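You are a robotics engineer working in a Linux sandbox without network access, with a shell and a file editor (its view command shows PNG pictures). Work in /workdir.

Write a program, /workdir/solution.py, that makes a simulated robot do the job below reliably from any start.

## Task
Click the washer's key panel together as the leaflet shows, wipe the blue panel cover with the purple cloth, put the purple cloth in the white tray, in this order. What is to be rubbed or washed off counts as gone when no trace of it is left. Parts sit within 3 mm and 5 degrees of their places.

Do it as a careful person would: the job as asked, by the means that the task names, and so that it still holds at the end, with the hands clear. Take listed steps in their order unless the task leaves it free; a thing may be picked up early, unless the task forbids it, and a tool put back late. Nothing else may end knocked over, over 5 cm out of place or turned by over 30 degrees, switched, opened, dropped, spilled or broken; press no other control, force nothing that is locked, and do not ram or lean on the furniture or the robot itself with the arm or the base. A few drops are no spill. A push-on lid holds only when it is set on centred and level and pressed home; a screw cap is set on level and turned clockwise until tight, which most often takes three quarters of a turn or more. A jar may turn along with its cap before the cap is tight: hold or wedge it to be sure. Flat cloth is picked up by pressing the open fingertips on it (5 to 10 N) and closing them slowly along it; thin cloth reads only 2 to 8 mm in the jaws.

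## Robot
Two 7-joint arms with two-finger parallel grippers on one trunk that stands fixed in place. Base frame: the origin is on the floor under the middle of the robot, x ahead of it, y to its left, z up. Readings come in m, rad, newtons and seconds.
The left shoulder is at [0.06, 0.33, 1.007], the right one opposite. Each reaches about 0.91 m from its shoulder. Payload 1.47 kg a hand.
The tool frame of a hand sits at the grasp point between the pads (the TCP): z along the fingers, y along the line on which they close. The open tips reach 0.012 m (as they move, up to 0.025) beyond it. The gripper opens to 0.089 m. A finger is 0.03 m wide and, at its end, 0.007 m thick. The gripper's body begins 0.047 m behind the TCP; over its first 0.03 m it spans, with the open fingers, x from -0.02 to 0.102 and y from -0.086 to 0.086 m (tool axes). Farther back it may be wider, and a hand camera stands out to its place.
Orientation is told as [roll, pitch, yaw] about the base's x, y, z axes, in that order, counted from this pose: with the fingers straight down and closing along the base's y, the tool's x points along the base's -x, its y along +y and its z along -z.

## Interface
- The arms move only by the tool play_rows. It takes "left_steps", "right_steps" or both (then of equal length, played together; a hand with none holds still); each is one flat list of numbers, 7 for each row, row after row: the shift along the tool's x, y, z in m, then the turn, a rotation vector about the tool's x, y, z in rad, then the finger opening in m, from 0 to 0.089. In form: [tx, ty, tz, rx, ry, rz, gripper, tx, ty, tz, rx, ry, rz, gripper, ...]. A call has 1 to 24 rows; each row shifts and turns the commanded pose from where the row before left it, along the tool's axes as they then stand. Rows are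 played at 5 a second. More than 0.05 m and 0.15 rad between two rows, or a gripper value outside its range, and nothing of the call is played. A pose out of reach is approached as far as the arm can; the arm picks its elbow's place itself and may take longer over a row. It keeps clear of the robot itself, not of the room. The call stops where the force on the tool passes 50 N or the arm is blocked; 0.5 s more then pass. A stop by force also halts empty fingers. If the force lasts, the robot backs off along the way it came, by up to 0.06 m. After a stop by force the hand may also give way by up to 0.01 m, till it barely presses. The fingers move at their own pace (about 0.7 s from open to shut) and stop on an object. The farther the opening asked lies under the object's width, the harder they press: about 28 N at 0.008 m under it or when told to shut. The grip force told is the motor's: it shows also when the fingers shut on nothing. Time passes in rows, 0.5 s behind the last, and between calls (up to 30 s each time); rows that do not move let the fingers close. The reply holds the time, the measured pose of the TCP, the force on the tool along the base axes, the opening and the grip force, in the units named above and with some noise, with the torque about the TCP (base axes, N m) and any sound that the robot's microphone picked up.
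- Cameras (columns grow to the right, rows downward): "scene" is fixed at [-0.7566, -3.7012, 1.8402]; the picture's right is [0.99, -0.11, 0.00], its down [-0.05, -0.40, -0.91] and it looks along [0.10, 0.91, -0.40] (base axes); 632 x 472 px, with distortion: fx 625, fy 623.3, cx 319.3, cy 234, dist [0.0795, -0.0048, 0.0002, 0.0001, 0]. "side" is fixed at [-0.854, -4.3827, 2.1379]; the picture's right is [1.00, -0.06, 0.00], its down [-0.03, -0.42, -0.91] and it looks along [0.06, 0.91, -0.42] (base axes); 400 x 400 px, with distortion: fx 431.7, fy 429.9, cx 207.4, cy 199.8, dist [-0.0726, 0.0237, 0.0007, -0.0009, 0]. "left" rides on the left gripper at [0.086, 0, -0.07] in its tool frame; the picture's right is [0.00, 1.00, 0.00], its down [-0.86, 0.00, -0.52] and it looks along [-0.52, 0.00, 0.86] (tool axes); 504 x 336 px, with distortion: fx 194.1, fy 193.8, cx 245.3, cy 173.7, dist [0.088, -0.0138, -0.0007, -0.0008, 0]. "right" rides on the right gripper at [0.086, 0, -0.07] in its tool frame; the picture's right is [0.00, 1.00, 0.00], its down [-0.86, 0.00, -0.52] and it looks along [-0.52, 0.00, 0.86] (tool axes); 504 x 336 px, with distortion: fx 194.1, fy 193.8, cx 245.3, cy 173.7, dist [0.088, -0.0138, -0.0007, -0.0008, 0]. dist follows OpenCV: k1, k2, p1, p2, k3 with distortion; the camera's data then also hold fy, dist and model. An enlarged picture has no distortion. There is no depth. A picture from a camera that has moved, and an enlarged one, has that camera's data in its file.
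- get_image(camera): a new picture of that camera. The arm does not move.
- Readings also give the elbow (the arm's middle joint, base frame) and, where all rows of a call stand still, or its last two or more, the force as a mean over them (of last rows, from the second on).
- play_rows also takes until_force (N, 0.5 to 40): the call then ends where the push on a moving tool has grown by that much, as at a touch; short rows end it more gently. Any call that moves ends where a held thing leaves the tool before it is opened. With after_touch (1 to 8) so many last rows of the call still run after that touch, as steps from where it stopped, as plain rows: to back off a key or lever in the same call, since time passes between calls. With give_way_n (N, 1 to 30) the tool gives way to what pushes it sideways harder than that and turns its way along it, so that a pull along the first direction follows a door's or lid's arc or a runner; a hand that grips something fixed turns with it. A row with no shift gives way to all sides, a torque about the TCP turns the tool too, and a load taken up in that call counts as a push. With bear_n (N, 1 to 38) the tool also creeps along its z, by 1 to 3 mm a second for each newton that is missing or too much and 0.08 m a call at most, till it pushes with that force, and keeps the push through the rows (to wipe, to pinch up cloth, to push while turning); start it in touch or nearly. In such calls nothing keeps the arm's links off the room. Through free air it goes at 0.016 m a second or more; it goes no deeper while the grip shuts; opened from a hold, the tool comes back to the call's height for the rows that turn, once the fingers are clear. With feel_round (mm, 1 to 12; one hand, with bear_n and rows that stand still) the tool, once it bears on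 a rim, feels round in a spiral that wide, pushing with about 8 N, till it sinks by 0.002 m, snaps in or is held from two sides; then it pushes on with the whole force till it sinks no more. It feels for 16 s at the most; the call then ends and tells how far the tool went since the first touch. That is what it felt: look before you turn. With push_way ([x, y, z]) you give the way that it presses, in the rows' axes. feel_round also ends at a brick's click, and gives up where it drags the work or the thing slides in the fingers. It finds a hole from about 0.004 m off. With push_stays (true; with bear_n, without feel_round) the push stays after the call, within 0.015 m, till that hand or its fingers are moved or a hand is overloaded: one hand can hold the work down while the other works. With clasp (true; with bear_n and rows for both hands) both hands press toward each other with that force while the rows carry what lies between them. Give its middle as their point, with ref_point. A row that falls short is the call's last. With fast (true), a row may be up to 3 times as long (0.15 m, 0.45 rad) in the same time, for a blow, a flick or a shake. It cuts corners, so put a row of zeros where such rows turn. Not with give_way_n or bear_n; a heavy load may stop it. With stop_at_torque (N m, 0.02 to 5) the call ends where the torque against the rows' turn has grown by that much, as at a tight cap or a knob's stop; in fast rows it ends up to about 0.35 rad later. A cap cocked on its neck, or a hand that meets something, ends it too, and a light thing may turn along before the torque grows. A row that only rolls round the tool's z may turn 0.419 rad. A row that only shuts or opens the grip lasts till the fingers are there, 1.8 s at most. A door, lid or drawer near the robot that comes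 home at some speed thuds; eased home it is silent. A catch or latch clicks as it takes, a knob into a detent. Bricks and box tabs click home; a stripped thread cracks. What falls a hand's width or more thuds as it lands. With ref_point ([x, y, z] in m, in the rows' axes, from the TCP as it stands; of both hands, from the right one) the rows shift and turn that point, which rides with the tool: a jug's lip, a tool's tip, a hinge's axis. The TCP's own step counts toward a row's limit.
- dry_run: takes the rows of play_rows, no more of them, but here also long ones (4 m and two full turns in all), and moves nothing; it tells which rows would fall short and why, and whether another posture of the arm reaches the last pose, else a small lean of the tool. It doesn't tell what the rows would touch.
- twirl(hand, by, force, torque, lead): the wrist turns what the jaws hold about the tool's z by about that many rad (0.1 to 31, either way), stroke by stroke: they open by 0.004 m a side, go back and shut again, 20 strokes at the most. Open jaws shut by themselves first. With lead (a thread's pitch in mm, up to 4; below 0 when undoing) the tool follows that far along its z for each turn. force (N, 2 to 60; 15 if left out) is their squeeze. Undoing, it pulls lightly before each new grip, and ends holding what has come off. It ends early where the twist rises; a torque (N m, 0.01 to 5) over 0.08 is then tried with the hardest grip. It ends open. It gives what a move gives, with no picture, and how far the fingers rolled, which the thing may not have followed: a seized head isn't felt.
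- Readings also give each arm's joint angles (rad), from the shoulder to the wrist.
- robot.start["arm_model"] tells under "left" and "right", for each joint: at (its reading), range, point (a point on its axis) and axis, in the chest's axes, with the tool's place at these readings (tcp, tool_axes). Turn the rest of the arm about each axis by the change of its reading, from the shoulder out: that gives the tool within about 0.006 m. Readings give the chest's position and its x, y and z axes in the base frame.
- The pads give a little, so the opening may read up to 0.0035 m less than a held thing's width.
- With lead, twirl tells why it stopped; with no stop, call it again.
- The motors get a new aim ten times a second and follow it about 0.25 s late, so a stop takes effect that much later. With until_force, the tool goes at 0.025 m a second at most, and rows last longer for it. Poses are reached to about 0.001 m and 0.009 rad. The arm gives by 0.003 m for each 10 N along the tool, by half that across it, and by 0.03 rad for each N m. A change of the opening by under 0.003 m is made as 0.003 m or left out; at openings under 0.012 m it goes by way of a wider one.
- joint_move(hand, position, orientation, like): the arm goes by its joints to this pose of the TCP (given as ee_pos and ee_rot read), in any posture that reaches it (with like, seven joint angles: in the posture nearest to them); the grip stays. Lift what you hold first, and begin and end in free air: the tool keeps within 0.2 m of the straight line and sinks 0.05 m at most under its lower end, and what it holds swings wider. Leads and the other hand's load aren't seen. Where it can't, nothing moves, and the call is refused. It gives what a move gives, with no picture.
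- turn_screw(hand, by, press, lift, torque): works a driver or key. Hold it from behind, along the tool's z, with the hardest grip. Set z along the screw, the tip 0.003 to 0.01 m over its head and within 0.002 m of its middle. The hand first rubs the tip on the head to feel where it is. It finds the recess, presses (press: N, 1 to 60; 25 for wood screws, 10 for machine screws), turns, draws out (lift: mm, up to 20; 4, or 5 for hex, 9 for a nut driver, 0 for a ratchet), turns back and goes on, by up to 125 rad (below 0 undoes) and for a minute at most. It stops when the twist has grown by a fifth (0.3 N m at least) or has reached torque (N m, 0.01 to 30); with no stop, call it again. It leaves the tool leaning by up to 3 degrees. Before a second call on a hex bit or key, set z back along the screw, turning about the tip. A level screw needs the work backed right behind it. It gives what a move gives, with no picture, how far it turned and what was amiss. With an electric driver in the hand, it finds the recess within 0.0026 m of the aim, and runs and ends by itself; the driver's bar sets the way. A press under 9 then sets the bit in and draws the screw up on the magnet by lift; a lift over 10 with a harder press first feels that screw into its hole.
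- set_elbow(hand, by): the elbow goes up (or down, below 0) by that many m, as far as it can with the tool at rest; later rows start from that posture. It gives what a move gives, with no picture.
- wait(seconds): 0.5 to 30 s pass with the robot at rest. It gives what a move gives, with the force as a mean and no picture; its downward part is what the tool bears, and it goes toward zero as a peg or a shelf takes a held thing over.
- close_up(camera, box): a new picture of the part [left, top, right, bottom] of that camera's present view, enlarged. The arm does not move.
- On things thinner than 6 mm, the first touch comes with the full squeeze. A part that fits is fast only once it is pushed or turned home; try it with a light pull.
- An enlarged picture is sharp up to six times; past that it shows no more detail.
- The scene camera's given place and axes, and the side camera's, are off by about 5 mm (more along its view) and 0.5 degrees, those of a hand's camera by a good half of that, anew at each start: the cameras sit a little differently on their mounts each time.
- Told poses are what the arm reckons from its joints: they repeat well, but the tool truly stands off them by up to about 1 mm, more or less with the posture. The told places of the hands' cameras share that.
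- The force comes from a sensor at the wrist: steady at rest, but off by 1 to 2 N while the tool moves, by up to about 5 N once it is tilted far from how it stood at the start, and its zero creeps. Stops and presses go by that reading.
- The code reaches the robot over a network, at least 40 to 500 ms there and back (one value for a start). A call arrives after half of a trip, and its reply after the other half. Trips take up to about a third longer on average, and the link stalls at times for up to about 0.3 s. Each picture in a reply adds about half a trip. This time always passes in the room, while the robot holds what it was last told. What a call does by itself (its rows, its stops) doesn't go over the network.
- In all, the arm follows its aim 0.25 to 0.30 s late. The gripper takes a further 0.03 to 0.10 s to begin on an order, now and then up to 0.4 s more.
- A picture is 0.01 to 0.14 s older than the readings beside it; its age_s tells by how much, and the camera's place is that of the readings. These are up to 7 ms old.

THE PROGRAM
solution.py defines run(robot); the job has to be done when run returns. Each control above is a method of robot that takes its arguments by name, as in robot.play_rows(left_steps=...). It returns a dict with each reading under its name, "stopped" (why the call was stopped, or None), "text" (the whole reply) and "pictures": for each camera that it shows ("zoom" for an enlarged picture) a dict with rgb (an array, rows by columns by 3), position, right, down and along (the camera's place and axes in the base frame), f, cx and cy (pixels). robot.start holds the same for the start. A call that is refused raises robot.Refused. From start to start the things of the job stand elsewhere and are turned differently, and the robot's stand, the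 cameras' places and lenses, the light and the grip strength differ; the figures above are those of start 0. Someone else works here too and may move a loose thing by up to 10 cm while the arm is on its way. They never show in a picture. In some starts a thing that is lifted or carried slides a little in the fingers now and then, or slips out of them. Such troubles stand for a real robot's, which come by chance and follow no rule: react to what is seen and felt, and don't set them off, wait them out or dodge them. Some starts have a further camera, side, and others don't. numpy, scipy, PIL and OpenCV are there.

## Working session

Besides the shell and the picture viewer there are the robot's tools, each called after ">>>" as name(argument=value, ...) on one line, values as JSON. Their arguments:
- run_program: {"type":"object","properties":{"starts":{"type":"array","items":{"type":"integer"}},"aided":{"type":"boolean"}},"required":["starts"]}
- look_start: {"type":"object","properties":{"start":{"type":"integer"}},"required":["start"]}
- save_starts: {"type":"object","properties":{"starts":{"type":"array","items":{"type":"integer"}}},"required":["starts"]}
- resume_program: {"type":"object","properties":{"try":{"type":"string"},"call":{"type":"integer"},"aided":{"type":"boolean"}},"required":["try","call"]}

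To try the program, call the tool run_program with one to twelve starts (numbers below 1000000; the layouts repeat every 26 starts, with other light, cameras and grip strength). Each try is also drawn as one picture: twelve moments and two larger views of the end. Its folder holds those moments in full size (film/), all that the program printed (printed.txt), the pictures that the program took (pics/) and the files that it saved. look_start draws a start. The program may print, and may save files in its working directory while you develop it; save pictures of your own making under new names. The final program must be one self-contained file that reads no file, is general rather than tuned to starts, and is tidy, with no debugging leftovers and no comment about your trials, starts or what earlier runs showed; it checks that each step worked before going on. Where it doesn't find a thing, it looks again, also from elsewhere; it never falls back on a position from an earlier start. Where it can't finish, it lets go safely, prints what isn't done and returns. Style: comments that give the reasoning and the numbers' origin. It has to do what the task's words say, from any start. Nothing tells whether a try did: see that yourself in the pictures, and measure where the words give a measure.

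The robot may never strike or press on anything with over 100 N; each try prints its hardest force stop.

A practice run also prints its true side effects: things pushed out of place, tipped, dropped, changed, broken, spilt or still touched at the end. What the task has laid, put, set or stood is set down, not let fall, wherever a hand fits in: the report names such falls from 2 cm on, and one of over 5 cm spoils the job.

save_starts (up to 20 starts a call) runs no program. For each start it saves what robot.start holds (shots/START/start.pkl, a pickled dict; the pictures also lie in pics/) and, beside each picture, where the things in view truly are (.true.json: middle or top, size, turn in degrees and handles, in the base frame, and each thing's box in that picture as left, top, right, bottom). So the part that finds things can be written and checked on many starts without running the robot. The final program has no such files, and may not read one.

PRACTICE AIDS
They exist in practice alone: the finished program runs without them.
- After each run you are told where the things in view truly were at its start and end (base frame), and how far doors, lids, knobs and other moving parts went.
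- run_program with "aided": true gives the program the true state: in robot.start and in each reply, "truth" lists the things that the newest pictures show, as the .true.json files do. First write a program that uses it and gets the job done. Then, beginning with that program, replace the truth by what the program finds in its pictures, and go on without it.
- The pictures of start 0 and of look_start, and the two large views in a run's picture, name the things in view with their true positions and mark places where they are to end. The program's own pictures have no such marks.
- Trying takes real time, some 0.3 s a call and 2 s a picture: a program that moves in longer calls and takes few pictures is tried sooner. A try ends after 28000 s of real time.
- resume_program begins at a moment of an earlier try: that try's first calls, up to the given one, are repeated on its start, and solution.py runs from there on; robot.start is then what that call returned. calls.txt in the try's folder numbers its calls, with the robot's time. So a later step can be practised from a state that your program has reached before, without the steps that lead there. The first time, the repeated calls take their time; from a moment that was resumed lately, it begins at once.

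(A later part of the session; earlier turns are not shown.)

```bash
cd /workdir && cat src/f_job.py; cat dev/debug.py; cat dev/lib.py; cat dev/pics.py
```

```text
# ------------------------------------------------------------------------------------ the job

# The board is thin and fits the shell closely, so it is carried by its relay.
BOARD_GRIP = Grip(90, 15, (RELAY, -12.5, 3.6), 30)
# The fingers go into the shell with the display: 28 + 2 * 7 of 44 mm leave them 1 mm to open.
DISPLAY_GRIP = Grip(0, 20, (-5, 0, 7), 45, release=28.6)
# Tilted along the cover, the left hand reaches the shell and its camera sees the holes.
COVER_GRIP = Grip(0, 30, (-35, 0, 2), 75)
# 27 degrees bring the first hole within the right hand's reach. Next to a fitted cap there are
# 10 mm for a finger.
CAP_GRIP = Grip(0, 27, (-4, 0, 8.5), 32, release=22.5)

# Heights of the undersides when home: w of the shell, of the board, of the shell, of the cover.
BOARD_SEAT, DISPLAY_SEAT, COVER_SEAT, CAP_SEAT = 8.5, 2, 13.5, 3


def lower_into_seat(hand, grip, shapes, hover, entered, reaches=(5, 3, 1.5, 0.8)):
    """Line the held part up at the hover pose and lower it till it is `entered` mm under it.

    The fits have about 0.6 mm of play. A part that stops short stands on a rim or a pin: it is
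    rubbed round till it drops in, and else lifted and lined up anew.
    """
    part = hand.part
    ends = np.array([(-0.5, 0, 0), (0.5, 0, 0)]) * part.size[0] * MM

    def sunk():
        return -hover.place_of(hand.holding().t)[2]

    for _ in range(3):
        for looks in range(4):
            find_in_hand(hand, shapes, grip, hand.look_at(part, hand.holding()), reaches)
            off = hand.holding().carry(ends) - hover.carry(ends)
            if looks == 3 or norm(off[:, :2], axis=1).max() < 0.7 * MM and abs(off[:, 2]).max() < 1.5 * MM:
                break
            if norm(turn_of(hand.tool_for(hover).R.T @ (hover.R @ grip.R))) > 8 * DEG:
                raise Trouble(f"the {part.name} has turned in the fingers")
            hand.nudge(hand.tool_for(hover))
        hand.touch((entered + 8) * MM)
        if sunk() < entered:
            hand.wiggle(2 * MM, 0.5 * DEG)
            hand.touch((entered + 8 - sunk()) * MM)
        if sunk() >= entered:
            return
        hand.rise(sunk() * MM, 0.004)
    raise Trouble(f"the {part.name} does not go into its seat")


def carry(hand, *goals):
    """Lift the held part straight to the height of the first goal, and take it through them."""
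    tools = [hand.tool_for(goal) for goal in goals]
    hand.move(hand.aim.shifted(UP * max(tools[0].t[2] - hand.aim.t[2], 0.012)), *tools, step=0.02)


def free_spot(hand, spots, half_length, half_width):
    """Of some (pose, merit) pairs, the best one with bare table under a rectangle round it."""
    middle = np.mean([pose.t for pose, _ in spots], 0)
    hand.travel(camera_over(middle, 0.3))
    plan = Plan(hand.look()[0], hand.table)
    room = plan.room()
    u, v = np.meshgrid(np.linspace(-1, 1, 21) * half_length, np.linspace(-1, 1, 13) * half_width)
    patch = np.column_stack([u.ravel(), v.ravel(), 0 * u.ravel()]) * MM

    def merit(spot):
        clear = room[plan.cells(spot[0].carry(patch))]
        return spot[1] + min(clear.min(), 0.012) - (clear == 0).mean()

    return max(spots, key=merit)[0]


class Job:
    def __init__(self, robot):
        self.left, self.right = Hand(robot, "left"), Hand(robot, "right")
        self.shell = self.board = self.cover = None
        self.display = None          # where the display was last put
        self.clicked = set()         # what has been heard to snap

    def insist(self, step, *args):
        """Do a step. Each one begins by looking, so after a mishap it can simply start over."""
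        for tries_left in range(7, -1, -1):
            try:
                return step(*args)
            except (Trouble, self.left.robot.Refused) as trouble:
                for hand in (self.left, self.right):
                    hand.withdraw()
                if not tries_left:
                    raise Trouble(trouble)
                print(f"  {trouble}: once more")

    def prepare(self):
        for hand in (self.left, self.right):
            hand.face_forward()
        self.insist(self.right.park)
        for hand in (self.left, self.right):
            self.insist(calibrate, hand)

    def measure_shell(self):
        """The shell has a millimetre of play in its jig, so it is measured anew for each part."""
        self.shell = find(self.left, SHELL, from_above(SHELL, 0.18), self.shell).levelled()

    # ---- the board

    def fit_board(self):
        hand = self.left
        self.measure_shell()
        seat = self.shell.moved(w=BOARD_SEAT)
        board = find(hand, BOARD, lambda pose: BOARD_GRIP.stance(BOARD, pose))
        if not board.near(seat, 2.5 * MM, 1.5 * DEG):
            hand.take(BOARD, board, BOARD_GRIP)
            hover = self.shell.moved(w=28)   # 4 mm over the rim
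            carry(hand, hover.moved(w=5), hover)
            lower_into_seat(hand, BOARD_GRIP, BOARD.shapes, hover, 15)   # on the pins it has sunk 7
            hand.release(BOARD_GRIP.release)
            board = find(hand, BOARD, lambda pose: BOARD_GRIP.stance(BOARD, pose), seat)
            if not board.near(seat, 2.5 * MM, 1.5 * DEG):
                raise Trouble("the board does not lie down on its pins")
        self.board = board.levelled()

    # ---- the display

    def hand_over_display(self):
        """Only the left hand reaches the header: the right one lays the display where both reach."""
        hand = self.right
        self.left.park()
        spots = [Pose.flat(x, y, hand.table, self.shell.yaw + swing * DEG)
                 for x in np.arange(0.54, 0.7, 0.005) for y in np.arange(-0.1, 0.08, 0.015)
                 for swing in (0, -10, 10)]
        spots = [(spot, min(self.left.spare_reach(DISPLAY_GRIP.stance(DISPLAY, spot)) - 0.02, 0)
                  - 0.02 * norm(spot.t - self.shell.t)) for spot in spots]
        upright = Grip(180, 0, (12, 0, 2), 45)
        spots = [spot for spot in spots if hand.spare_reach(upright.stance(DISPLAY, spot[0])) > 0.01]
        spot = free_spot(hand, spots, 55, 32)
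        display = find(hand, DISPLAY, from_above(DISPLAY, 0.17))
        # Pads flat on its sides if the arm's length allows; a lean rolls it a little in the jaws.
        ways = [(Grip(heading, tilt, (12, 0, 2 + 0.4 * abs(lean)), 45), display.turned([lean * DEG, 0, 0], (0, 0, 6)), lean)
                for heading in (180, 0) for tilt in (10, 0, 20, -8) for lean in (0, -4, 4, -8, 8, -12, 12)]

        def merit(way):
            reach = min(hand.spare_reach(way[0].tool(DISPLAY, pose).shifted(UP * height))
                        for pose in (way[1], spot) for height in (0, 0.05))
            return min(reach, 0.004) - abs(way[2]) * 0.0004

        grip, display, _ = max(ways, key=merit)
        hand.travel(grip.tool(DISPLAY, display).shifted(0.05 * UP), grip.opening)
        hand.take(DISPLAY, display, grip)
        carry(hand, spot.moved(w=44), spot.moved(w=10))   # over the caps and the shell's end
        if not hand.touch(0.016) or hand.holding().t[2] > hand.table + 6 * MM:
            raise Trouble("the display cannot be set down")
        hand.release(grip.release)
        self.display = spot
        hand.park()

    def fit_display(self):
        hand = self.left
        if not self.display:
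            self.hand_over_display()

        def stance(pose):
            return DISPLAY_GRIP.stance(DISPLAY, pose)

        header = rectangle(HEADER, 0, 130, 60, 4)
        hand.travel(stance(self.board.moved(HEADER - 30, 0, 8)))
        board = Fit(BOARD.shapes, self.board, hand.look(self.board.carry(header)), LEVEL)
        if board.sure:
            self.board = board.pose.levelled()
        seat = self.board.moved(HEADER, 0, DISPLAY_SEAT)
        guess, self.display = self.display, None
        display = find(hand, DISPLAY, stance, guess)
        self.display = display
        hand.take(DISPLAY, display, DISPLAY_GRIP)
        hover = seat.moved(w=17)   # 3 mm over the shell's rim
        carry(hand, hover.moved(w=5), hover)
        before = hand.snaps
        lower_into_seat(hand, DISPLAY_GRIP, DISPLAY.shapes, hover, 13.8)
        if hand.snaps == before:
            hand.click((8, 14, 18, 22, 26))
        if hand.snaps == before:
            raise Trouble("the display does not snap on the header")
        hand.release(DISPLAY_GRIP.release)
        hand.rise(0.014, 0.002)
        hand.travel(stance(self.board.moved(HEADER - 30, 0, 8)))
        fit = Fit(DIGITS, seat, hand.look_at(DISPLAY, seat), (4, 4, 4, 0.5, 2, 2))
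        if not (fit.sure and fit.pose.near(seat, 3 * MM, 4 * DEG)):
            raise Trouble("the display is not seen on its header")

    # ---- the cover

    def fit_cover(self):
        hand = self.left
        self.measure_shell()
        seat = self.shell.moved(w=COVER_SEAT)

        def stance(pose):
            return COVER_GRIP.stance(COVER, pose)

        hand.take(COVER, find(hand, COVER, stance), COVER_GRIP)
        hover = self.shell.moved(w=29)   # the display stands about level with the rim, at 24
        carry(hand, hover.moved(w=5), hover)
        before = hand.snaps
        lower_into_seat(hand, COVER_GRIP, COVER.shapes, hover, 10)
        if hand.snaps == before:
            hand.click((8, 15, 19, 23, 27, 31))
        if hand.snaps == before:
            raise Trouble("the cover does not snap on")
        hand.release(COVER_GRIP.release)
        self.cover = find(hand, COVER, stance, seat)
        if not self.cover.near(seat, 2.5 * MM, 1 * DEG):
            raise Trouble("the cover does not sit on the shell")
        hand.park()

    # ---- the caps

    def find_cap(self, part, hole):
        hand = self.right
        fitted = [self.cover.at(u, 0, 14) for u in KEYS[:hole]]
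        for shot in survey(hand):
            for lead in sight(part, shot, hand.table, 8):
                if any(norm((lead.t - key)[:2]) < 0.02 for key in fitted) or lead.t[0] > 0.88:
                    continue
                hand.travel(CAP_GRIP.stance(part, lead))
                shots = hand.look_at(part, lead)
                fit = Fit(part.shapes, lead, shots[1:], (5, 5, 0.3, 0.05, 0.05, 0.05))
                if fit.sure and fit.share > 0.75:
                    return fit.pose.levelled(), shots[0]
        raise Trouble(f"no {part.name} is to be found")

    def fit_cap(self, hole):
        hand, part = self.right, CAPS[hole]
        cap, shot = self.find_cap(part, hole)
        plan = Plan(shot, cap.t[2] + 0.01)
        room = plan.room(cap.t, 0.017)
        fingers = np.array([(u, side * v, 0) for u in range(-10, 24, 3) for v in (19, 24) for side in (1, -1)]) * MM
        ways = [Pose.flat(*cap.t, heading * DEG) for heading in (0, 20, -20, 45, -45, 70, -70, 90, -90)]
        ways = [way for way in ways if hand.spare_reach(CAP_GRIP.tool(part, way)) > 0] or ways
        cap = max(ways, key=lambda way: min(room[plan.cells(way.carry(fingers))].min(), 0.005))
        hand.take(part, cap, CAP_GRIP)
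        hover = Pose.flat(*self.cover.at(KEYS[hole], 0, 18))
        front = self.cover.at(KEYS[hole], -55, 22)
        carry(hand, Pose.flat(*front), hover.moved(w=5))
        shots = hand.look_at(part, hand.holding(), self.cover.carry(rectangle(KEYS[hole], 0, 140, 70, 14)))
        cover = Fit(COVER.shapes, self.cover, shots[::2], (3, 3, 1, 0.2, 0.2, 0.3), (4, 2, 1.2, 0.8))
        if cover.share < 0.5:
            raise Trouble("the cover is not seen under the cap")
        self.cover = cover.pose.levelled()
        find_in_hand(hand, part.shapes, CAP_GRIP, shots[1:2], (2, 1.2, 0.6))
        hover = Pose.flat(*self.cover.at(KEYS[hole], 0, 17))
        hand.move(hand.tool_for(hover), step=0.006)
        depth = 10.5 * MM
        if hand.touch(depth, step=0.0015) and hand.holding().t[2] > hover.t[2] - 6 * MM:
            hand.wiggle(2.5 * MM)
            hand.touch(depth - (hover.t[2] - hand.holding().t[2]), step=0.0015)
        if hand.holding().t[2] > hover.t[2] - 6 * MM:
            raise Trouble(f"the {part.name} does not go into its hole")
        before = hand.snaps
        hand.release(CAP_GRIP.release)
        hand.rise(0.022, 0.006)
        hand.jaws(0)
        hand.move(fingers_at(self.cover.at(KEYS[hole], 0, 28), CAP_GRIP.R, 0))
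        hand.touch(0.008, 2, 0.0006)
        if hand.snaps == before:
            hand.click((5, 9, 13, 17, 21, 25))
        hand.rise(0.02)
        if hand.snaps == before:
            raise Trouble(f"the {part.name} does not snap")

    # ---- the cloth

    def find_cloth(self, shot, height):
        plan = Plan(shot, height)
        count, labels, stats, _ = cv2.connectedComponentsWithStats(
            ((CLOTH.colour(plan.colours) > 0.5) & plan.seen).astype(np.uint8))
        if count < 2 or stats[1:, cv2.CC_STAT_AREA].max() < 300:
            return None
        return plan.points[labels == 1 + np.argmax(stats[1:, cv2.CC_STAT_AREA])]

    def take_cloth(self):
        hand = self.left
        points = next((p for shot in survey(hand) for p in [self.find_cloth(shot, hand.table)] if p is not None), None)
        if points is None:
            raise Trouble("the purple cloth is not to be found")
        hand.travel(camera_over(points.mean(0), 0.22))
        points = self.find_cloth(hand.look()[0], hand.table + 0.006)
        if points is None:
            raise Trouble("the purple cloth is no longer there")
        middle = points.mean(0)
        length = np.linalg.svd(points[:, :2] - middle[:2], full_matrices=False)[2][0]
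        R = attitude(np.arctan2(length[1], length[0]) % np.pi - np.pi / 2 if abs(length[1]) > 0.5
                     else np.arctan(length[1] / length[0]) - np.pi / 2)
        hand.travel(fingers_at(middle + 0.03 * UP, R, 0.06), 0.06)
        hand.touch(0.04, 3, 0.003)
        hand.origin = hand.pose
        hand.play(hand.still(6), bear_n=7)
        hand.opening = 0
        hand.play([[0, 0, 0, 0, 0, 0, gap] for gap in np.linspace(0.057, 0, 20)] + hand.still(3), bear_n=7)
        hand.aim = hand.pose
        hand.play(hand.rows(hand.aim.shifted(0.03 * UP), step=0.01))
        hand.aim = hand.pose
        if not hand.holds(CLOTH):
            raise Trouble("the fingers did not get hold of the cloth")
        hand.part = CLOTH
        hand.rise(0.12, 0.02)

    def wipe(self):
        hand = self.left
        if not hand.part:
            self.take_cloth()
        R = attitude(self.cover.yaw, 25 * DEG)

        def over(u, v, w):
            return fingers_at(self.cover.at(u, v, w), R, hand.gap)

        for round_ in range(3):
            hand.move(over(HEADER, 0, 135), over(HEADER, 0, 40), step=0.02)
            if not hand.touch(0.03):
                raise Trouble("the cloth does not meet the cover")
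            down = {"bear_n": 6, "push_way": (R.T @ -UP).tolist()}
            for v in (0, 9, -9)[round_:round_ + 1]:
                for u in (-168, -42) * 2:
                    hand.aim = hand.pose
                    goal = over(u, v, 0)
                    hand.play(hand.rows(goal.shifted(UP * (hand.aim.t[2] - goal.t[2])), step=0.012, rest=1), **down)
            hand.aim = hand.pose
            hand.play(hand.rows(hand.aim.shifted(0.02 * UP), step=0.01))
            hand.aim = hand.pose
            hand.move(over(-42, 0, 130), over(-225, 0, 130), step=0.02)
            hand.look(self.cover.carry(rectangle(HEADER, 0, 140, 62, 14)))

    def stow_cloth(self):
        hand = self.left
        hand.move(camera_over(np.array([0.84, 0.33, hand.table]), 0.3), step=0.03)
        shot = hand.look()[0]
        rough = sight(TRAY, shot, hand.table, 1)
        if not rough:
            raise Trouble("the white tray is not to be seen")
        tray = Pose.flat(*rough[0].t, wrap(2 * rough[0].yaw) / 2)
        R = attitude(tray.yaw, 30 * DEG)
        hand.move(*(fingers_at(tray.at(-5, v, w), R, hand.gap) for v, w in ((10, 125), (10, 85), (-40, 25))), step=0.015)
        hand.touch(0.022, 2)
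        hand.release(0.045)
        hand.rise(0.1)
        hand.travel(camera_over(tray.t, 0.27))
        hand.look()
        hand.park()


def run(robot):
    job = Job(robot)
    steps = [("the board on its pins", job.fit_board), ("the display on its header", job.fit_display),
             ("the cover on the shell", job.fit_cover)]
    steps += [(f"the {cap.name} in hole {hole + 1}", lambda hole=hole: job.fit_cap(hole)) for hole, cap in enumerate(CAPS)]
    steps += [("the cover wiped", lambda: (job.right.park(), job.wipe())), ("the cloth in the tray", job.stow_cloth)]
    try:
        job.prepare()
        while steps:
            job.insist(steps[0][1])
            print("Done:", steps.pop(0)[0])
    except Trouble as trouble:
        print(f"Giving up: {trouble}. Not done: {', '.join(name for name, _ in steps)}.")


# ======================= development wrapper (not part of the final program) =======================
import pickle, sys, os, builtins, traceback
np.set_printoptions(suppress=True, linewidth=200, precision=2)
_LOG = open('log.txt', 'w'); _STATE = dict(t=0, n=0, pic=0, truth=[], calls=0)
def log(*a): print(f"{_STATE['calls']:4d} {_STATE['t']:6.1f}", *a, file=_LOG, flush=True) if False else builtins.print(f"{_STATE['calls']:4d} {_STATE['t']:6.1f}", *a, file=_LOG, flush=True)
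def print(*a): builtins.print(f"[{_STATE['t']:.0f}]", *a); log('#####', *a)
def show(p): return f"{(p.t*1000).round(1)} {np.degrees(Rotation.from_matrix(p.R).as_euler('xyz')).round(1)}"
def _caller(skip=('play', 'move', '_play', '_fit', '_look', 'look_at', '<genexpr>', '<listcomp>', 'wrapped')):
    f = sys._getframe(2); names = []
    while f and len(names) < 2:
        if f.f_code.co_name not in skip: names.append(f.f_code.co_name)
        f = f.f_back
    return '<'.join(names)
_read0 = Hand.read
def _read(self, r):
    _read0(self, r); _STATE['t'] = r['time']; self.reply = r
    if r.get('truth'): _STATE['truth'] = r['truth']
Hand.read = _read
_play0 = Hand.play
def _play(self, rows, **k):
    who = _caller()
    try: return _play0(self, rows, **k)
    finally:
        notes = [(l[:17] if 'as much as' in l else l[:260]) for l in self.reply['text'].split('\n') if not l.startswith(('left_', 'right_', 'chest', 'time', 'head pan')) and 'joints allow' not in l]
        a = np.degrees(angles_of(self.pose.R)).round(1)
        log(f"{self.side[0].upper()} {who} n={len(rows)} p={(self.pose.t*1000).round(1)} a={a} d={((self.pose.t-self.aim.t)*1000).round(1)} gap={self.gap*1000:.1f} F={self.force} q={np.array(self.reply[self.side+'_joint angles']).round(1)}", *notes)
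Hand.play = _play
_look0 = Hand.look
os.makedirs('shots', exist_ok=True)
def _look(self, *regions):
    shots = _look0(self, *regions); _STATE['pic'] += 1
    for s in shots: s.number = _STATE['pic']
    pickle.dump(dict(pics=[s.picture for s in shots], gap=self.gap, mount=(self.mount.R, self.mount.t), tint=self.tint, table=self.table, side=self.side, who=_caller(),
                     tool=(self.pose.R, self.pose.t), held=(self.held.R, self.held.t), part=self.part and self.part.name), open(f"shots/{_STATE['pic']:03d}.pkl", 'wb'))
    log(f"PIC {_STATE['pic']} {self.side} {_caller()}", [s.rgb.shape[:2] for s in shots[1:]])
    return shots
Hand.look = _look
_shot0 = Shot.__init__
def _shot(self, picture, *a): _shot0(self, picture, *a); self.picture = picture
Shot.__init__ = _shot
_fit0 = Fit.__init__
def _fit(self, shapes, start, shots, *a, **k):
    _fit0(self, shapes, start, shots, *a, **k)
    name = next((p.name for p in (SHELL, BOARD, DISPLAY, COVER, SILVER, TRAY) if p.shapes is shapes), 'other').split()[-1]
    log(f"   fit {name} {_caller()} {show(self.pose)} moved {show(start.inverse() @ self.pose)} share {self.share:.2f} weak {self.weakest:.2f} n {self.count}")
Fit.__init__ = _fit
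_mount0 = camera_mount
def camera_mount(s):
    m, c, miss = _mount0(s); log('MOUNT', show(m), 'cover', show(c), 'miss', round(miss, 2), len(s)); return m, c, miss
class _Counted:
    def __init__(s, robot): s._r = robot
    def __getattr__(s, n):
        v = getattr(s._r, n)
        if n in ('start', 'Refused') or not callable(v): return v
        def wrapped(**k): _STATE['calls'] += 1; return v(**k)
        return wrapped
_insist0 = Job.insist
def _insist(self, step, *a):
    r = _insist0(self, step, *a)
    pickle.dump({k: (lambda v: ('pose', v.R, v.t) if isinstance(v, Pose) else v)(v) for k, v in
                 {**{k: v for k, v in self.__dict__.items() if not isinstance(v, Hand)},
                  **{f'{h.side}.{k}': getattr(h, k) for h in (self.left, self.right) for k in ('mount', 'tint', 'table', 'opening')}}.items()}, open(f"state_{_STATE['calls']}.pkl", 'wb'))
    return r
Job.insist = _insist
_run0 = run
def run(robot): _run0(_Counted(robot))
import pickle, glob, time, sys, os
for f in sorted(glob.glob('/workdir/src/*.py')): exec(open(f).read())
np.set_printoptions(suppress=True, linewidth=220, precision=2)
def show(p): return f"{(p.t*1000).round(1)} {np.degrees(Rotation.from_matrix(p.R).as_euler('xyz')).round(1)}"
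def R_(run): return glob.glob(f'/workdir/runs/{run}*')[0]
class Pic:
    def __init__(s, run, n):
        d = pickle.load(open(f'{R_(run)}/shots/{n:03d}.pkl', 'rb')); s.__dict__.update(d)
        s.shots = [Shot(p, d['gap'], Pose(*d['mount']), d['tint']) for p in d['pics']]
        s.tool, s.held = Pose(*d['tool']), Pose(*d['held']); s.expected = s.tool @ s.held
def features(shapes, pose, shots):
    out = {}
    for sh in shots:
        e = find_edges(shapes, pose, sh, 0.8*MM)
        if not e: continue
        miss = ((sh.project(pose.carry(e[0])) - e[1]) * e[2]).sum(1) / e[3]
        met = (e[4] > 0) & (abs(miss) < np.maximum(0.4*MM, 0.6/e[3]))
        for k in set(e[5]): out.setdefault(int(k), []).extend(zip(met[e[5] == k], miss[e[5] == k]*1000))
    return {k: (len(v), round(float(np.mean([a for a, b in v])), 2), round(float(np.median([b for a, b in v])), 2)) for k, v in sorted(out.items())}
def draw(shot, shapes=(), pose=None, k=1.5, w=None):
    if w: k = w/shot.rgb.shape[1]
    im = cv2.resize(shot.rgb.astype(np.uint8)[:, :, ::-1], None, fx=k, fy=k, interpolation=cv2.INTER_CUBIC)
    for sh in shapes:
        P, _ = sh.outline(pose.inverse().carry(shot.pose.t)); W = pose.carry(P)
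        for (u, v), ok in zip(shot.project(W), shot.sees(W)):
            if abs(u) < 2000 and abs(v) < 2000: cv2.circle(im, (int(round(((u+.5)*k-.5)*8)), int(round(((v+.5)*k-.5)*8))), 5, (0, 255, 255) if ok else (0, 0, 255), -1, cv2.LINE_AA, 3)
    return im
def sheet(ims, cols=3, w=504, out='/workdir/pics/a.png', labels=None):
    h = int(w*2/3); cs = []
    for i, im in enumerate(ims):
        k = min(w/im.shape[1], h/im.shape[0]); im = cv2.resize(im, None, fx=k, fy=k, interpolation=cv2.INTER_AREA if k < 1 else cv2.INTER_CUBIC)[:h, :w]
        c = np.zeros((h, w, 3), np.uint8); c[:im.shape[0], :im.shape[1]] = im
        if labels: cv2.putText(c, str(labels[i]), (4, 16), 0, 0.5, (0, 255, 255), 1)
        cs.append(c)
    while len(cs) % cols: cs.append(np.zeros_like(cs[0]))
    cv2.imwrite(out, np.vstack([np.hstack(cs[i:i+cols]) for i in range(0, len(cs), cols)]))
"pics.py RUN N[.k] ... [cols=3] [w=504]: contact sheet of the program's pictures"
exec(open('/workdir/dev/lib.py').read())
opt = dict(a.split('=') for a in sys.argv[1:] if '=' in a); args = [a for a in sys.argv[1:] if '=' not in a]; ims = []; labels = []
for a in args:
    if 'start' in a: run = a; continue
    n, _, k = a.partition('.'); p = Pic(run, int(n))
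    for i, s in enumerate(p.shots):
        if k == '' or int(k) == i: ims.append(draw(s, k=1)); labels.append(f'{run[-6:]} {n}.{i} {p.who}')
sheet(ims, int(opt.get('cols', 3)), int(opt.get('w', 504)), labels=labels)
```

```bash
cd /workdir && ls runs | tail -30; ls runs/020_start30; cat runs/020_start30/log.txt | cut -c1-260 | tail -60; ls shots | head -30; ls pics
```

```text
002_start1
004_start0
005_start0
006_start1
007_start1
008_start1
009_start1
010_start1
011_start1
012_start1
013_start1
014_start1
015_start1
016_start1
017_start26
017_start27
018_start28
018_start29
018_start30
018_start31
018_start32
018_start33
018_start34
018_start35
018_start36
018_start37
019_start30
020_start30
calls.txt
film
film.png
log.txt
pics
printed.txt
shots
solution.py
state_102.pkl
state_21.pkl
state_3.pkl
state_39.pkl
 167  287.3    fit display refine<search [ 743.6 -308.1  741.1] [  -7.7   -0.4 -118.4] moved [-0.6  1.5  0.4] [-7.7 -0.4 -2.5] share 0.62 weak 0.30 n 271
 167  287.3    fit display refine<search [ 744.5 -308.6  740.1] [   0.    -0.  -118.1] moved [ 0.1 -0.6 -0.7] [ 0.  -0.   0.2] share 0.59 weak 0.18 n 260
 167  287.3    fit display refine<search [ 743.6 -308.1  741.2] [ 7.4  0.6 61.6] moved [ -1.2  -6.8 -11.6] [ 7.4  0.6 -2.6] share 0.51 weak 0.11 n 224
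 167  287.3    fit display refine<search [ 744.5 -308.6  740.2] [-0.   0.  61.8] moved [-0.2  0.5 -0.6] [-0.   0.   0.3] share 0.45 weak 0.03 n 196
 167  287.3    fit display refine<search [ 743.6 -308.1  741.2] [  -7.7   -0.4 -118.4] moved [  1.2   6.8 -11.5] [-7.7 -0.4 -2.5] share 0.62 weak 0.30 n 271
 167  287.3    fit display refine<search [ 744.5 -308.6  740.1] [   0.    -0.  -118.1] moved [ 0.1 -0.5 -0.7] [ 0.  -0.   0.2] share 0.60 weak 0.18 n 262
 167  287.3    fit display refine<search [ 486.3 -169.6  751.6] [ 0.5  1.8 90.9] moved [ 0.5  3.6 -1.2] [ 0.5  1.8 -0.7] share 0.18 weak 0.00 n 77
 167  287.3    fit display refine<search [ 486.4 -169.6  751.8] [ -0.6  -1.8 -89. ] moved [-0.5 -3.5 -1. ] [-0.6 -1.8 -0.7] share 0.18 weak 0.00 n 78
 167  287.3    fit display refine<search [ 743.6 -308.   741.3] [ 7.5  0.7 61.5] moved [ -3.1 -12.1 -23.5] [ 7.5  0.7 -2.7] share 0.51 weak 0.11 n 226
 167  287.3    fit display refine<search [ 744.5 -308.6  740.1] [-0.   0.  61.8] moved [-0.2  0.5 -0.6] [-0.   0.   0.3] share 0.45 weak 0.03 n 196
 167  287.3    fit display refine<search [ 743.5 -308.   741.4] [  -7.7   -0.3 -118.3] moved [  3.1  12.1 -23.4] [-7.7 -0.3 -2.5] share 0.62 weak 0.30 n 271
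 167  287.3    fit display refine<search [ 744.5 -308.6  740.1] [   0.    -0.  -118.1] moved [ 0.1 -0.5 -0.7] [ 0.  -0.   0.2] share 0.59 weak 0.18 n 261
 167  287.3    fit display refine<search [ 489.1 -169.8  757.9] [ 0.1  1.6 90.8] moved [ 2.4  6.8 -6.9] [ 0.1  1.6 -0.9] share 0.18 weak 0.00 n 79
 167  287.3    fit display refine<search [ 489.2 -169.8  758. ] [  0.1  -1.4 -89.3] moved [-2.4 -6.8 -6.7] [ 0.1 -1.4 -1. ] share 0.18 weak 0.00 n 79
 167  287.3    fit display refine<search [ 729.9 -304.3  769.5] [14.9 -2.1 62.8] moved [-1.3 -2.7 -7.2] [14.9 -2.1 -1.4] share 0.34 weak 0.00 n 151
 167  287.3    fit display refine<search [ 743.5 -308.   741.5] [  -7.7   -0.2 -118.3] moved [ -1.4  16.5 -35.2] [-7.7 -0.2 -2.5] share 0.62 weak 0.30 n 271
 167  287.3    fit display refine<search [ 744.5 -308.6  740.1] [   0.    -0.  -118.1] moved [ 0.1 -0.4 -0.7] [ 0.  -0.   0.2] share 0.60 weak 0.18 n 262
 167  287.3    fit display refine<search [ 489.7 -170.1  759.3] [-0.3  2.5 91.1] moved [  2.2  10.2 -17.5] [-0.3  2.5 -0.5] share 0.18 weak 0.00 n 78
 167  287.3    fit display refine<search [ 489.8 -170.   759.3] [  0.5  -2.4 -88.9] moved [ -2.2 -10.2 -17.5] [ 0.5 -2.4 -0.6] share 0.17 weak 0.00 n 76
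 168  292.0 R travel<find n=10 p=[ 708.1 -308.   818.5] a=[ 0.1 31.  -0.4] d=[0.9 0.6 0.7] gap=88.8 F=[ 0.4 -0.2  0. ] q=[-0.6  1.2  1.3  1.4  1.5 -1.  -2.2]
 170  292.0 PIC 50 right find<hand_over_display [(332, 504)]
 170  292.0    fit display refine<find [ 743.8 -308.7  741.1] [   1.9   -0.2 -118.3] moved [ 0.4 -0.6  1.1] [ 1.9 -0.2 -0.2] share 0.91 weak 0.85 n 781
 170  292.0    fit display refine<find [ 743.5 -308.5  741. ] [   0.1   -0.1 -118.3] moved [0.  0.  0.3] [ 0.1 -0.1 -0. ] share 0.91 weak 0.85 n 779
 171  294.6 R travel<hand_over_display n=4 p=[ 708.  -308.1  825.6] a=[ 0.1 31.  -0.3] d=[ 0.3  0.2 -0.2] gap=88.8 F=[ 0.5 -0.5  0. ] q=[-0.6  1.2  1.3  1.4  1.5 -1.  -2.2]
 172  296.4 R travel<hand_over_display n=16 p=[ 719.3 -308.1  825.6] a=[21.6 23.7 -0.1] d=[-23.5   1.7   5.6] gap=45.3 F=[ 0.3 -0.5 -0.1] q=[-0.4  1.5  1.6  0.8  1.6 -1.3 -3.1] right hand out of reach, approached as far as the arm can: row 5 (row 5: joint 7 at
 172  296.4 #####   the right arm cannot get where it should: once more
 173  298.0 L travel<park n=4 p=[499.7 300.2 949.4] a=[-0.3 15.1 -0.3] d=[-0.3  0.2 -0.2] gap=88.8 F=[-0.1 -0.3 -0.2] q=[ 0.4 -0.3 -0.3  2.4 -0.1  0.7  0.2]
 174  301.2 R travel<free_spot n=11 p=[575.  -21.8 936.3] a=[ 0.2 31.4 -0.3] d=[-1.4 -0.2 -0.2] gap=88.8 F=[ 0.2 -0.5  0.1] q=[ 0.   1.   1.3  1.4  1.6 -1.4 -1.7]
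 175  301.2 PIC 51 right free_spot<hand_over_display []
 176  304.2 R travel<survey n=8 p=[ 592.5 -230.9  955.5] a=[ 0.1 30.9  0.1] d=[-0.6 -0.9 -1. ] gap=88.8 F=[ 0.6 -0.6  0.1] q=[-0.7  0.9  1.6  1.8  1.7 -1.2 -1.9]
 177  304.2 PIC 52 right survey<leads []
 177  304.2    fit display refine<search [ 743.9 -307.9  741.2] [ 7.7  0.5 61.5] moved [ 0.9 -1.7  0.4] [ 7.7  0.5 -2.6] share 0.51 weak 0.00 n 225
 177  304.2    fit display refine<search [ 744.8 -308.4  740.2] [-0.   0.  61.8] moved [-0.1  0.6 -0.6] [-0.   0.   0.2] share 0.47 weak 0.03 n 207
 177  304.2    fit display refine<search [ 743.9 -307.9  741.2] [  -7.7   -0.3 -118.4] moved [-0.9  1.7  0.4] [-7.7 -0.3 -2.6] share 0.61 weak 0.30 n 268
 177  304.2    fit display refine<search [ 744.8 -308.4  740.1] [   0.    -0.  -118.2] moved [ 0.1 -0.6 -0.7] [ 0.  -0.   0.2] share 0.60 weak 0.21 n 264
 177  304.2    fit display refine<search [ 743.9 -307.9  741.3] [ 7.7  0.4 61.6] moved [ -0.9  -7.  -11.5] [ 7.7  0.4 -2.6] share 0.51 weak 0.00 n 226
 177  304.2    fit display refine<search [ 744.8 -308.4  740.2] [-0.   0.  61.8] moved [-0.1  0.6 -0.6] [-0.   0.   0.2] share 0.46 weak 0.03 n 204
 177  304.2    fit display refine<search [ 743.9 -307.9  741.3] [  -7.8   -0.3 -118.4] moved [  0.9   7.  -11.5] [-7.8 -0.3 -2.5] share 0.61 weak 0.30 n 266
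 177  304.2    fit display refine<search [ 744.8 -308.4  740.1] [   0.    -0.  -118.2] moved [ 0.1 -0.5 -0.7] [ 0.  -0.   0.2] share 0.60 weak 0.21 n 265
 177  304.2    fit display refine<search [ 487.6 -171.8  753.4] [-1.   0.2 90. ] moved [-1.7  2.4  0.6] [-1.   0.2 -1.7] share 0.18 weak 0.00 n 78
 177  304.2    fit display refine<search [ 487.2 -170.9  752.6] [  0.4  -0.1 -90. ] moved [ 0.8 -2.8 -0.2] [ 0.4 -0.1 -1.7] share 0.17 weak 0.00 n 73
 177  304.2    fit display refine<search [ 743.8 -307.8  741.4] [ 7.8  0.4 61.6] moved [ -1.  -11.4 -23.4] [ 7.8  0.4 -2.6] share 0.51 weak 0.03 n 226
 177  304.2    fit display refine<search [ 744.8 -308.4  740.2] [-0.   0.  61.8] moved [-0.1  0.5 -0.6] [-0.   0.   0.2] share 0.46 weak 0.03 n 204
 177  304.2    fit display refine<search [ 743.8 -307.8  741.4] [  -7.8   -0.3 -118.4] moved [  1.   11.4 -23.4] [-7.8 -0.3 -2.5] share 0.61 weak 0.30 n 268
 177  304.2    fit display refine<search [ 744.8 -308.4  740.1] [   0.    -0.  -118.2] moved [ 0.1 -0.5 -0.7] [ 0.  -0.   0.2] share 0.60 weak 0.21 n 264
 177  304.2    fit display refine<search [ 489.4 -172.3  758. ] [ 0.2  2.1 90.8] moved [ 1.9  6.5 -6.8] [ 0.2  2.1 -0.8] share 0.17 weak 0.00 n 73
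 177  304.2    fit display refine<search [ 490.9 -171.3  761.5] [  0.2  -1.  -89.6] moved [-2.9 -5.  -3.3] [ 0.2 -1.  -1.3] share 0.16 weak 0.00 n 72
 177  304.2    fit display refine<search [ 732.7 -305.1  764. ] [13.7 -1.3 62.3] moved [ -0.8  -5.6 -12.8] [13.7 -1.3 -1.9] share 0.33 weak 0.00 n 147
 177  304.2    fit display refine<search [ 735.9 -306.8  762.9] [-0.  -0.  61.7] moved [ 0.3 -0.8 -0.7] [-0.  -0.  -0.5] share 0.33 weak 0.03 n 146
 177  304.2    fit display refine<search [ 743.8 -307.8  741.5] [  -7.8   -0.2 -118.3] moved [ -1.6  16.8 -35.2] [-7.8 -0.2 -2.5] share 0.61 weak 0.30 n 267
 177  304.2    fit display refine<search [ 744.8 -308.4  740.1] [   0.    -0.  -118.2] moved [ 0.1 -0.4 -0.7] [ 0.  -0.   0.2] share 0.60 weak 0.21 n 265
 177  304.2    fit display refine<search [ 490.  -172.6  759.4] [ 0.4  3.3 91.3] moved [  1.6   9.9 -17.3] [ 0.4  3.3 -0.3] share 0.16 weak 0.00 n 69
 177  304.2    fit display refine<search [ 489.8 -172.5  758.9] [ -0.3  -3.3 -88.7] moved [ -1.8 -10.1 -17.9] [-0.3 -3.3 -0.4] share 0.17 weak 0.00 n 73
 178  309.2 R travel<find n=10 p=[ 708.2 -309.   817.9] a=[ 0.1 30.9  0.1] d=[ 0.6 -0.6  0.1] gap=88.8 F=[ 0.4 -0.6  0.1] q=[-0.6  1.2  1.3  1.4  1.5 -1.  -2.2]
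 180  309.2 PIC 53 right find<hand_over_display [(332, 504)]
 180  309.2    fit display refine<find [ 743.9 -308.6  741.1] [   2.    -0.2 -118.3] moved [ 0.6 -0.7  1. ] [ 2.  -0.2 -0.2] share 0.90 weak 0.83 n 768
 180  309.2    fit display refine<find [ 743.6 -308.4  741. ] [   0.1   -0.1 -118.3] moved [0.  0.  0.2] [ 0.1 -0.1 -0. ] share 0.90 weak 0.83 n 770
 181  311.7 R travel<hand_over_display n=4 p=[ 707.7 -309.1  825.4] a=[ 0.1 30.9  0.1] d=[-0.2 -0.4 -0.4] gap=88.8 F=[ 0.4 -0.3 -0.1] q=[-0.6  1.2  1.3  1.4  1.5 -1.  -2.2]
 182  313.5 R travel<hand_over_display n=16 p=[ 718.6 -308.4  825.1] a=[21.7 24.   0. ] d=[-24.3   1.4   5.1] gap=44.9 F=[ 0.5 -0.4  0. ] q=[-0.4  1.5  1.6  0.9  1.6 -1.2 -3.1] right hand out of reach, approached as far as the arm can: row 5 (row 5: joint 7 at
 182  313.5 ##### Giving up: the right arm cannot get where it should. Not done: the display on its header, the cover on the shell, the silver cap in hole 1, the silver cap in hole 2, the silver cap in hole 3, the silver cap in hole 4, the red cap in hole 5, t
0
1
10
11
12
13
14
15
16
17
18
19
2
20
21
22
23
24
25
3
4
5
6
7
8
9
a.png
b.png
sheet_scene0.png
sheet_scene1.png
```

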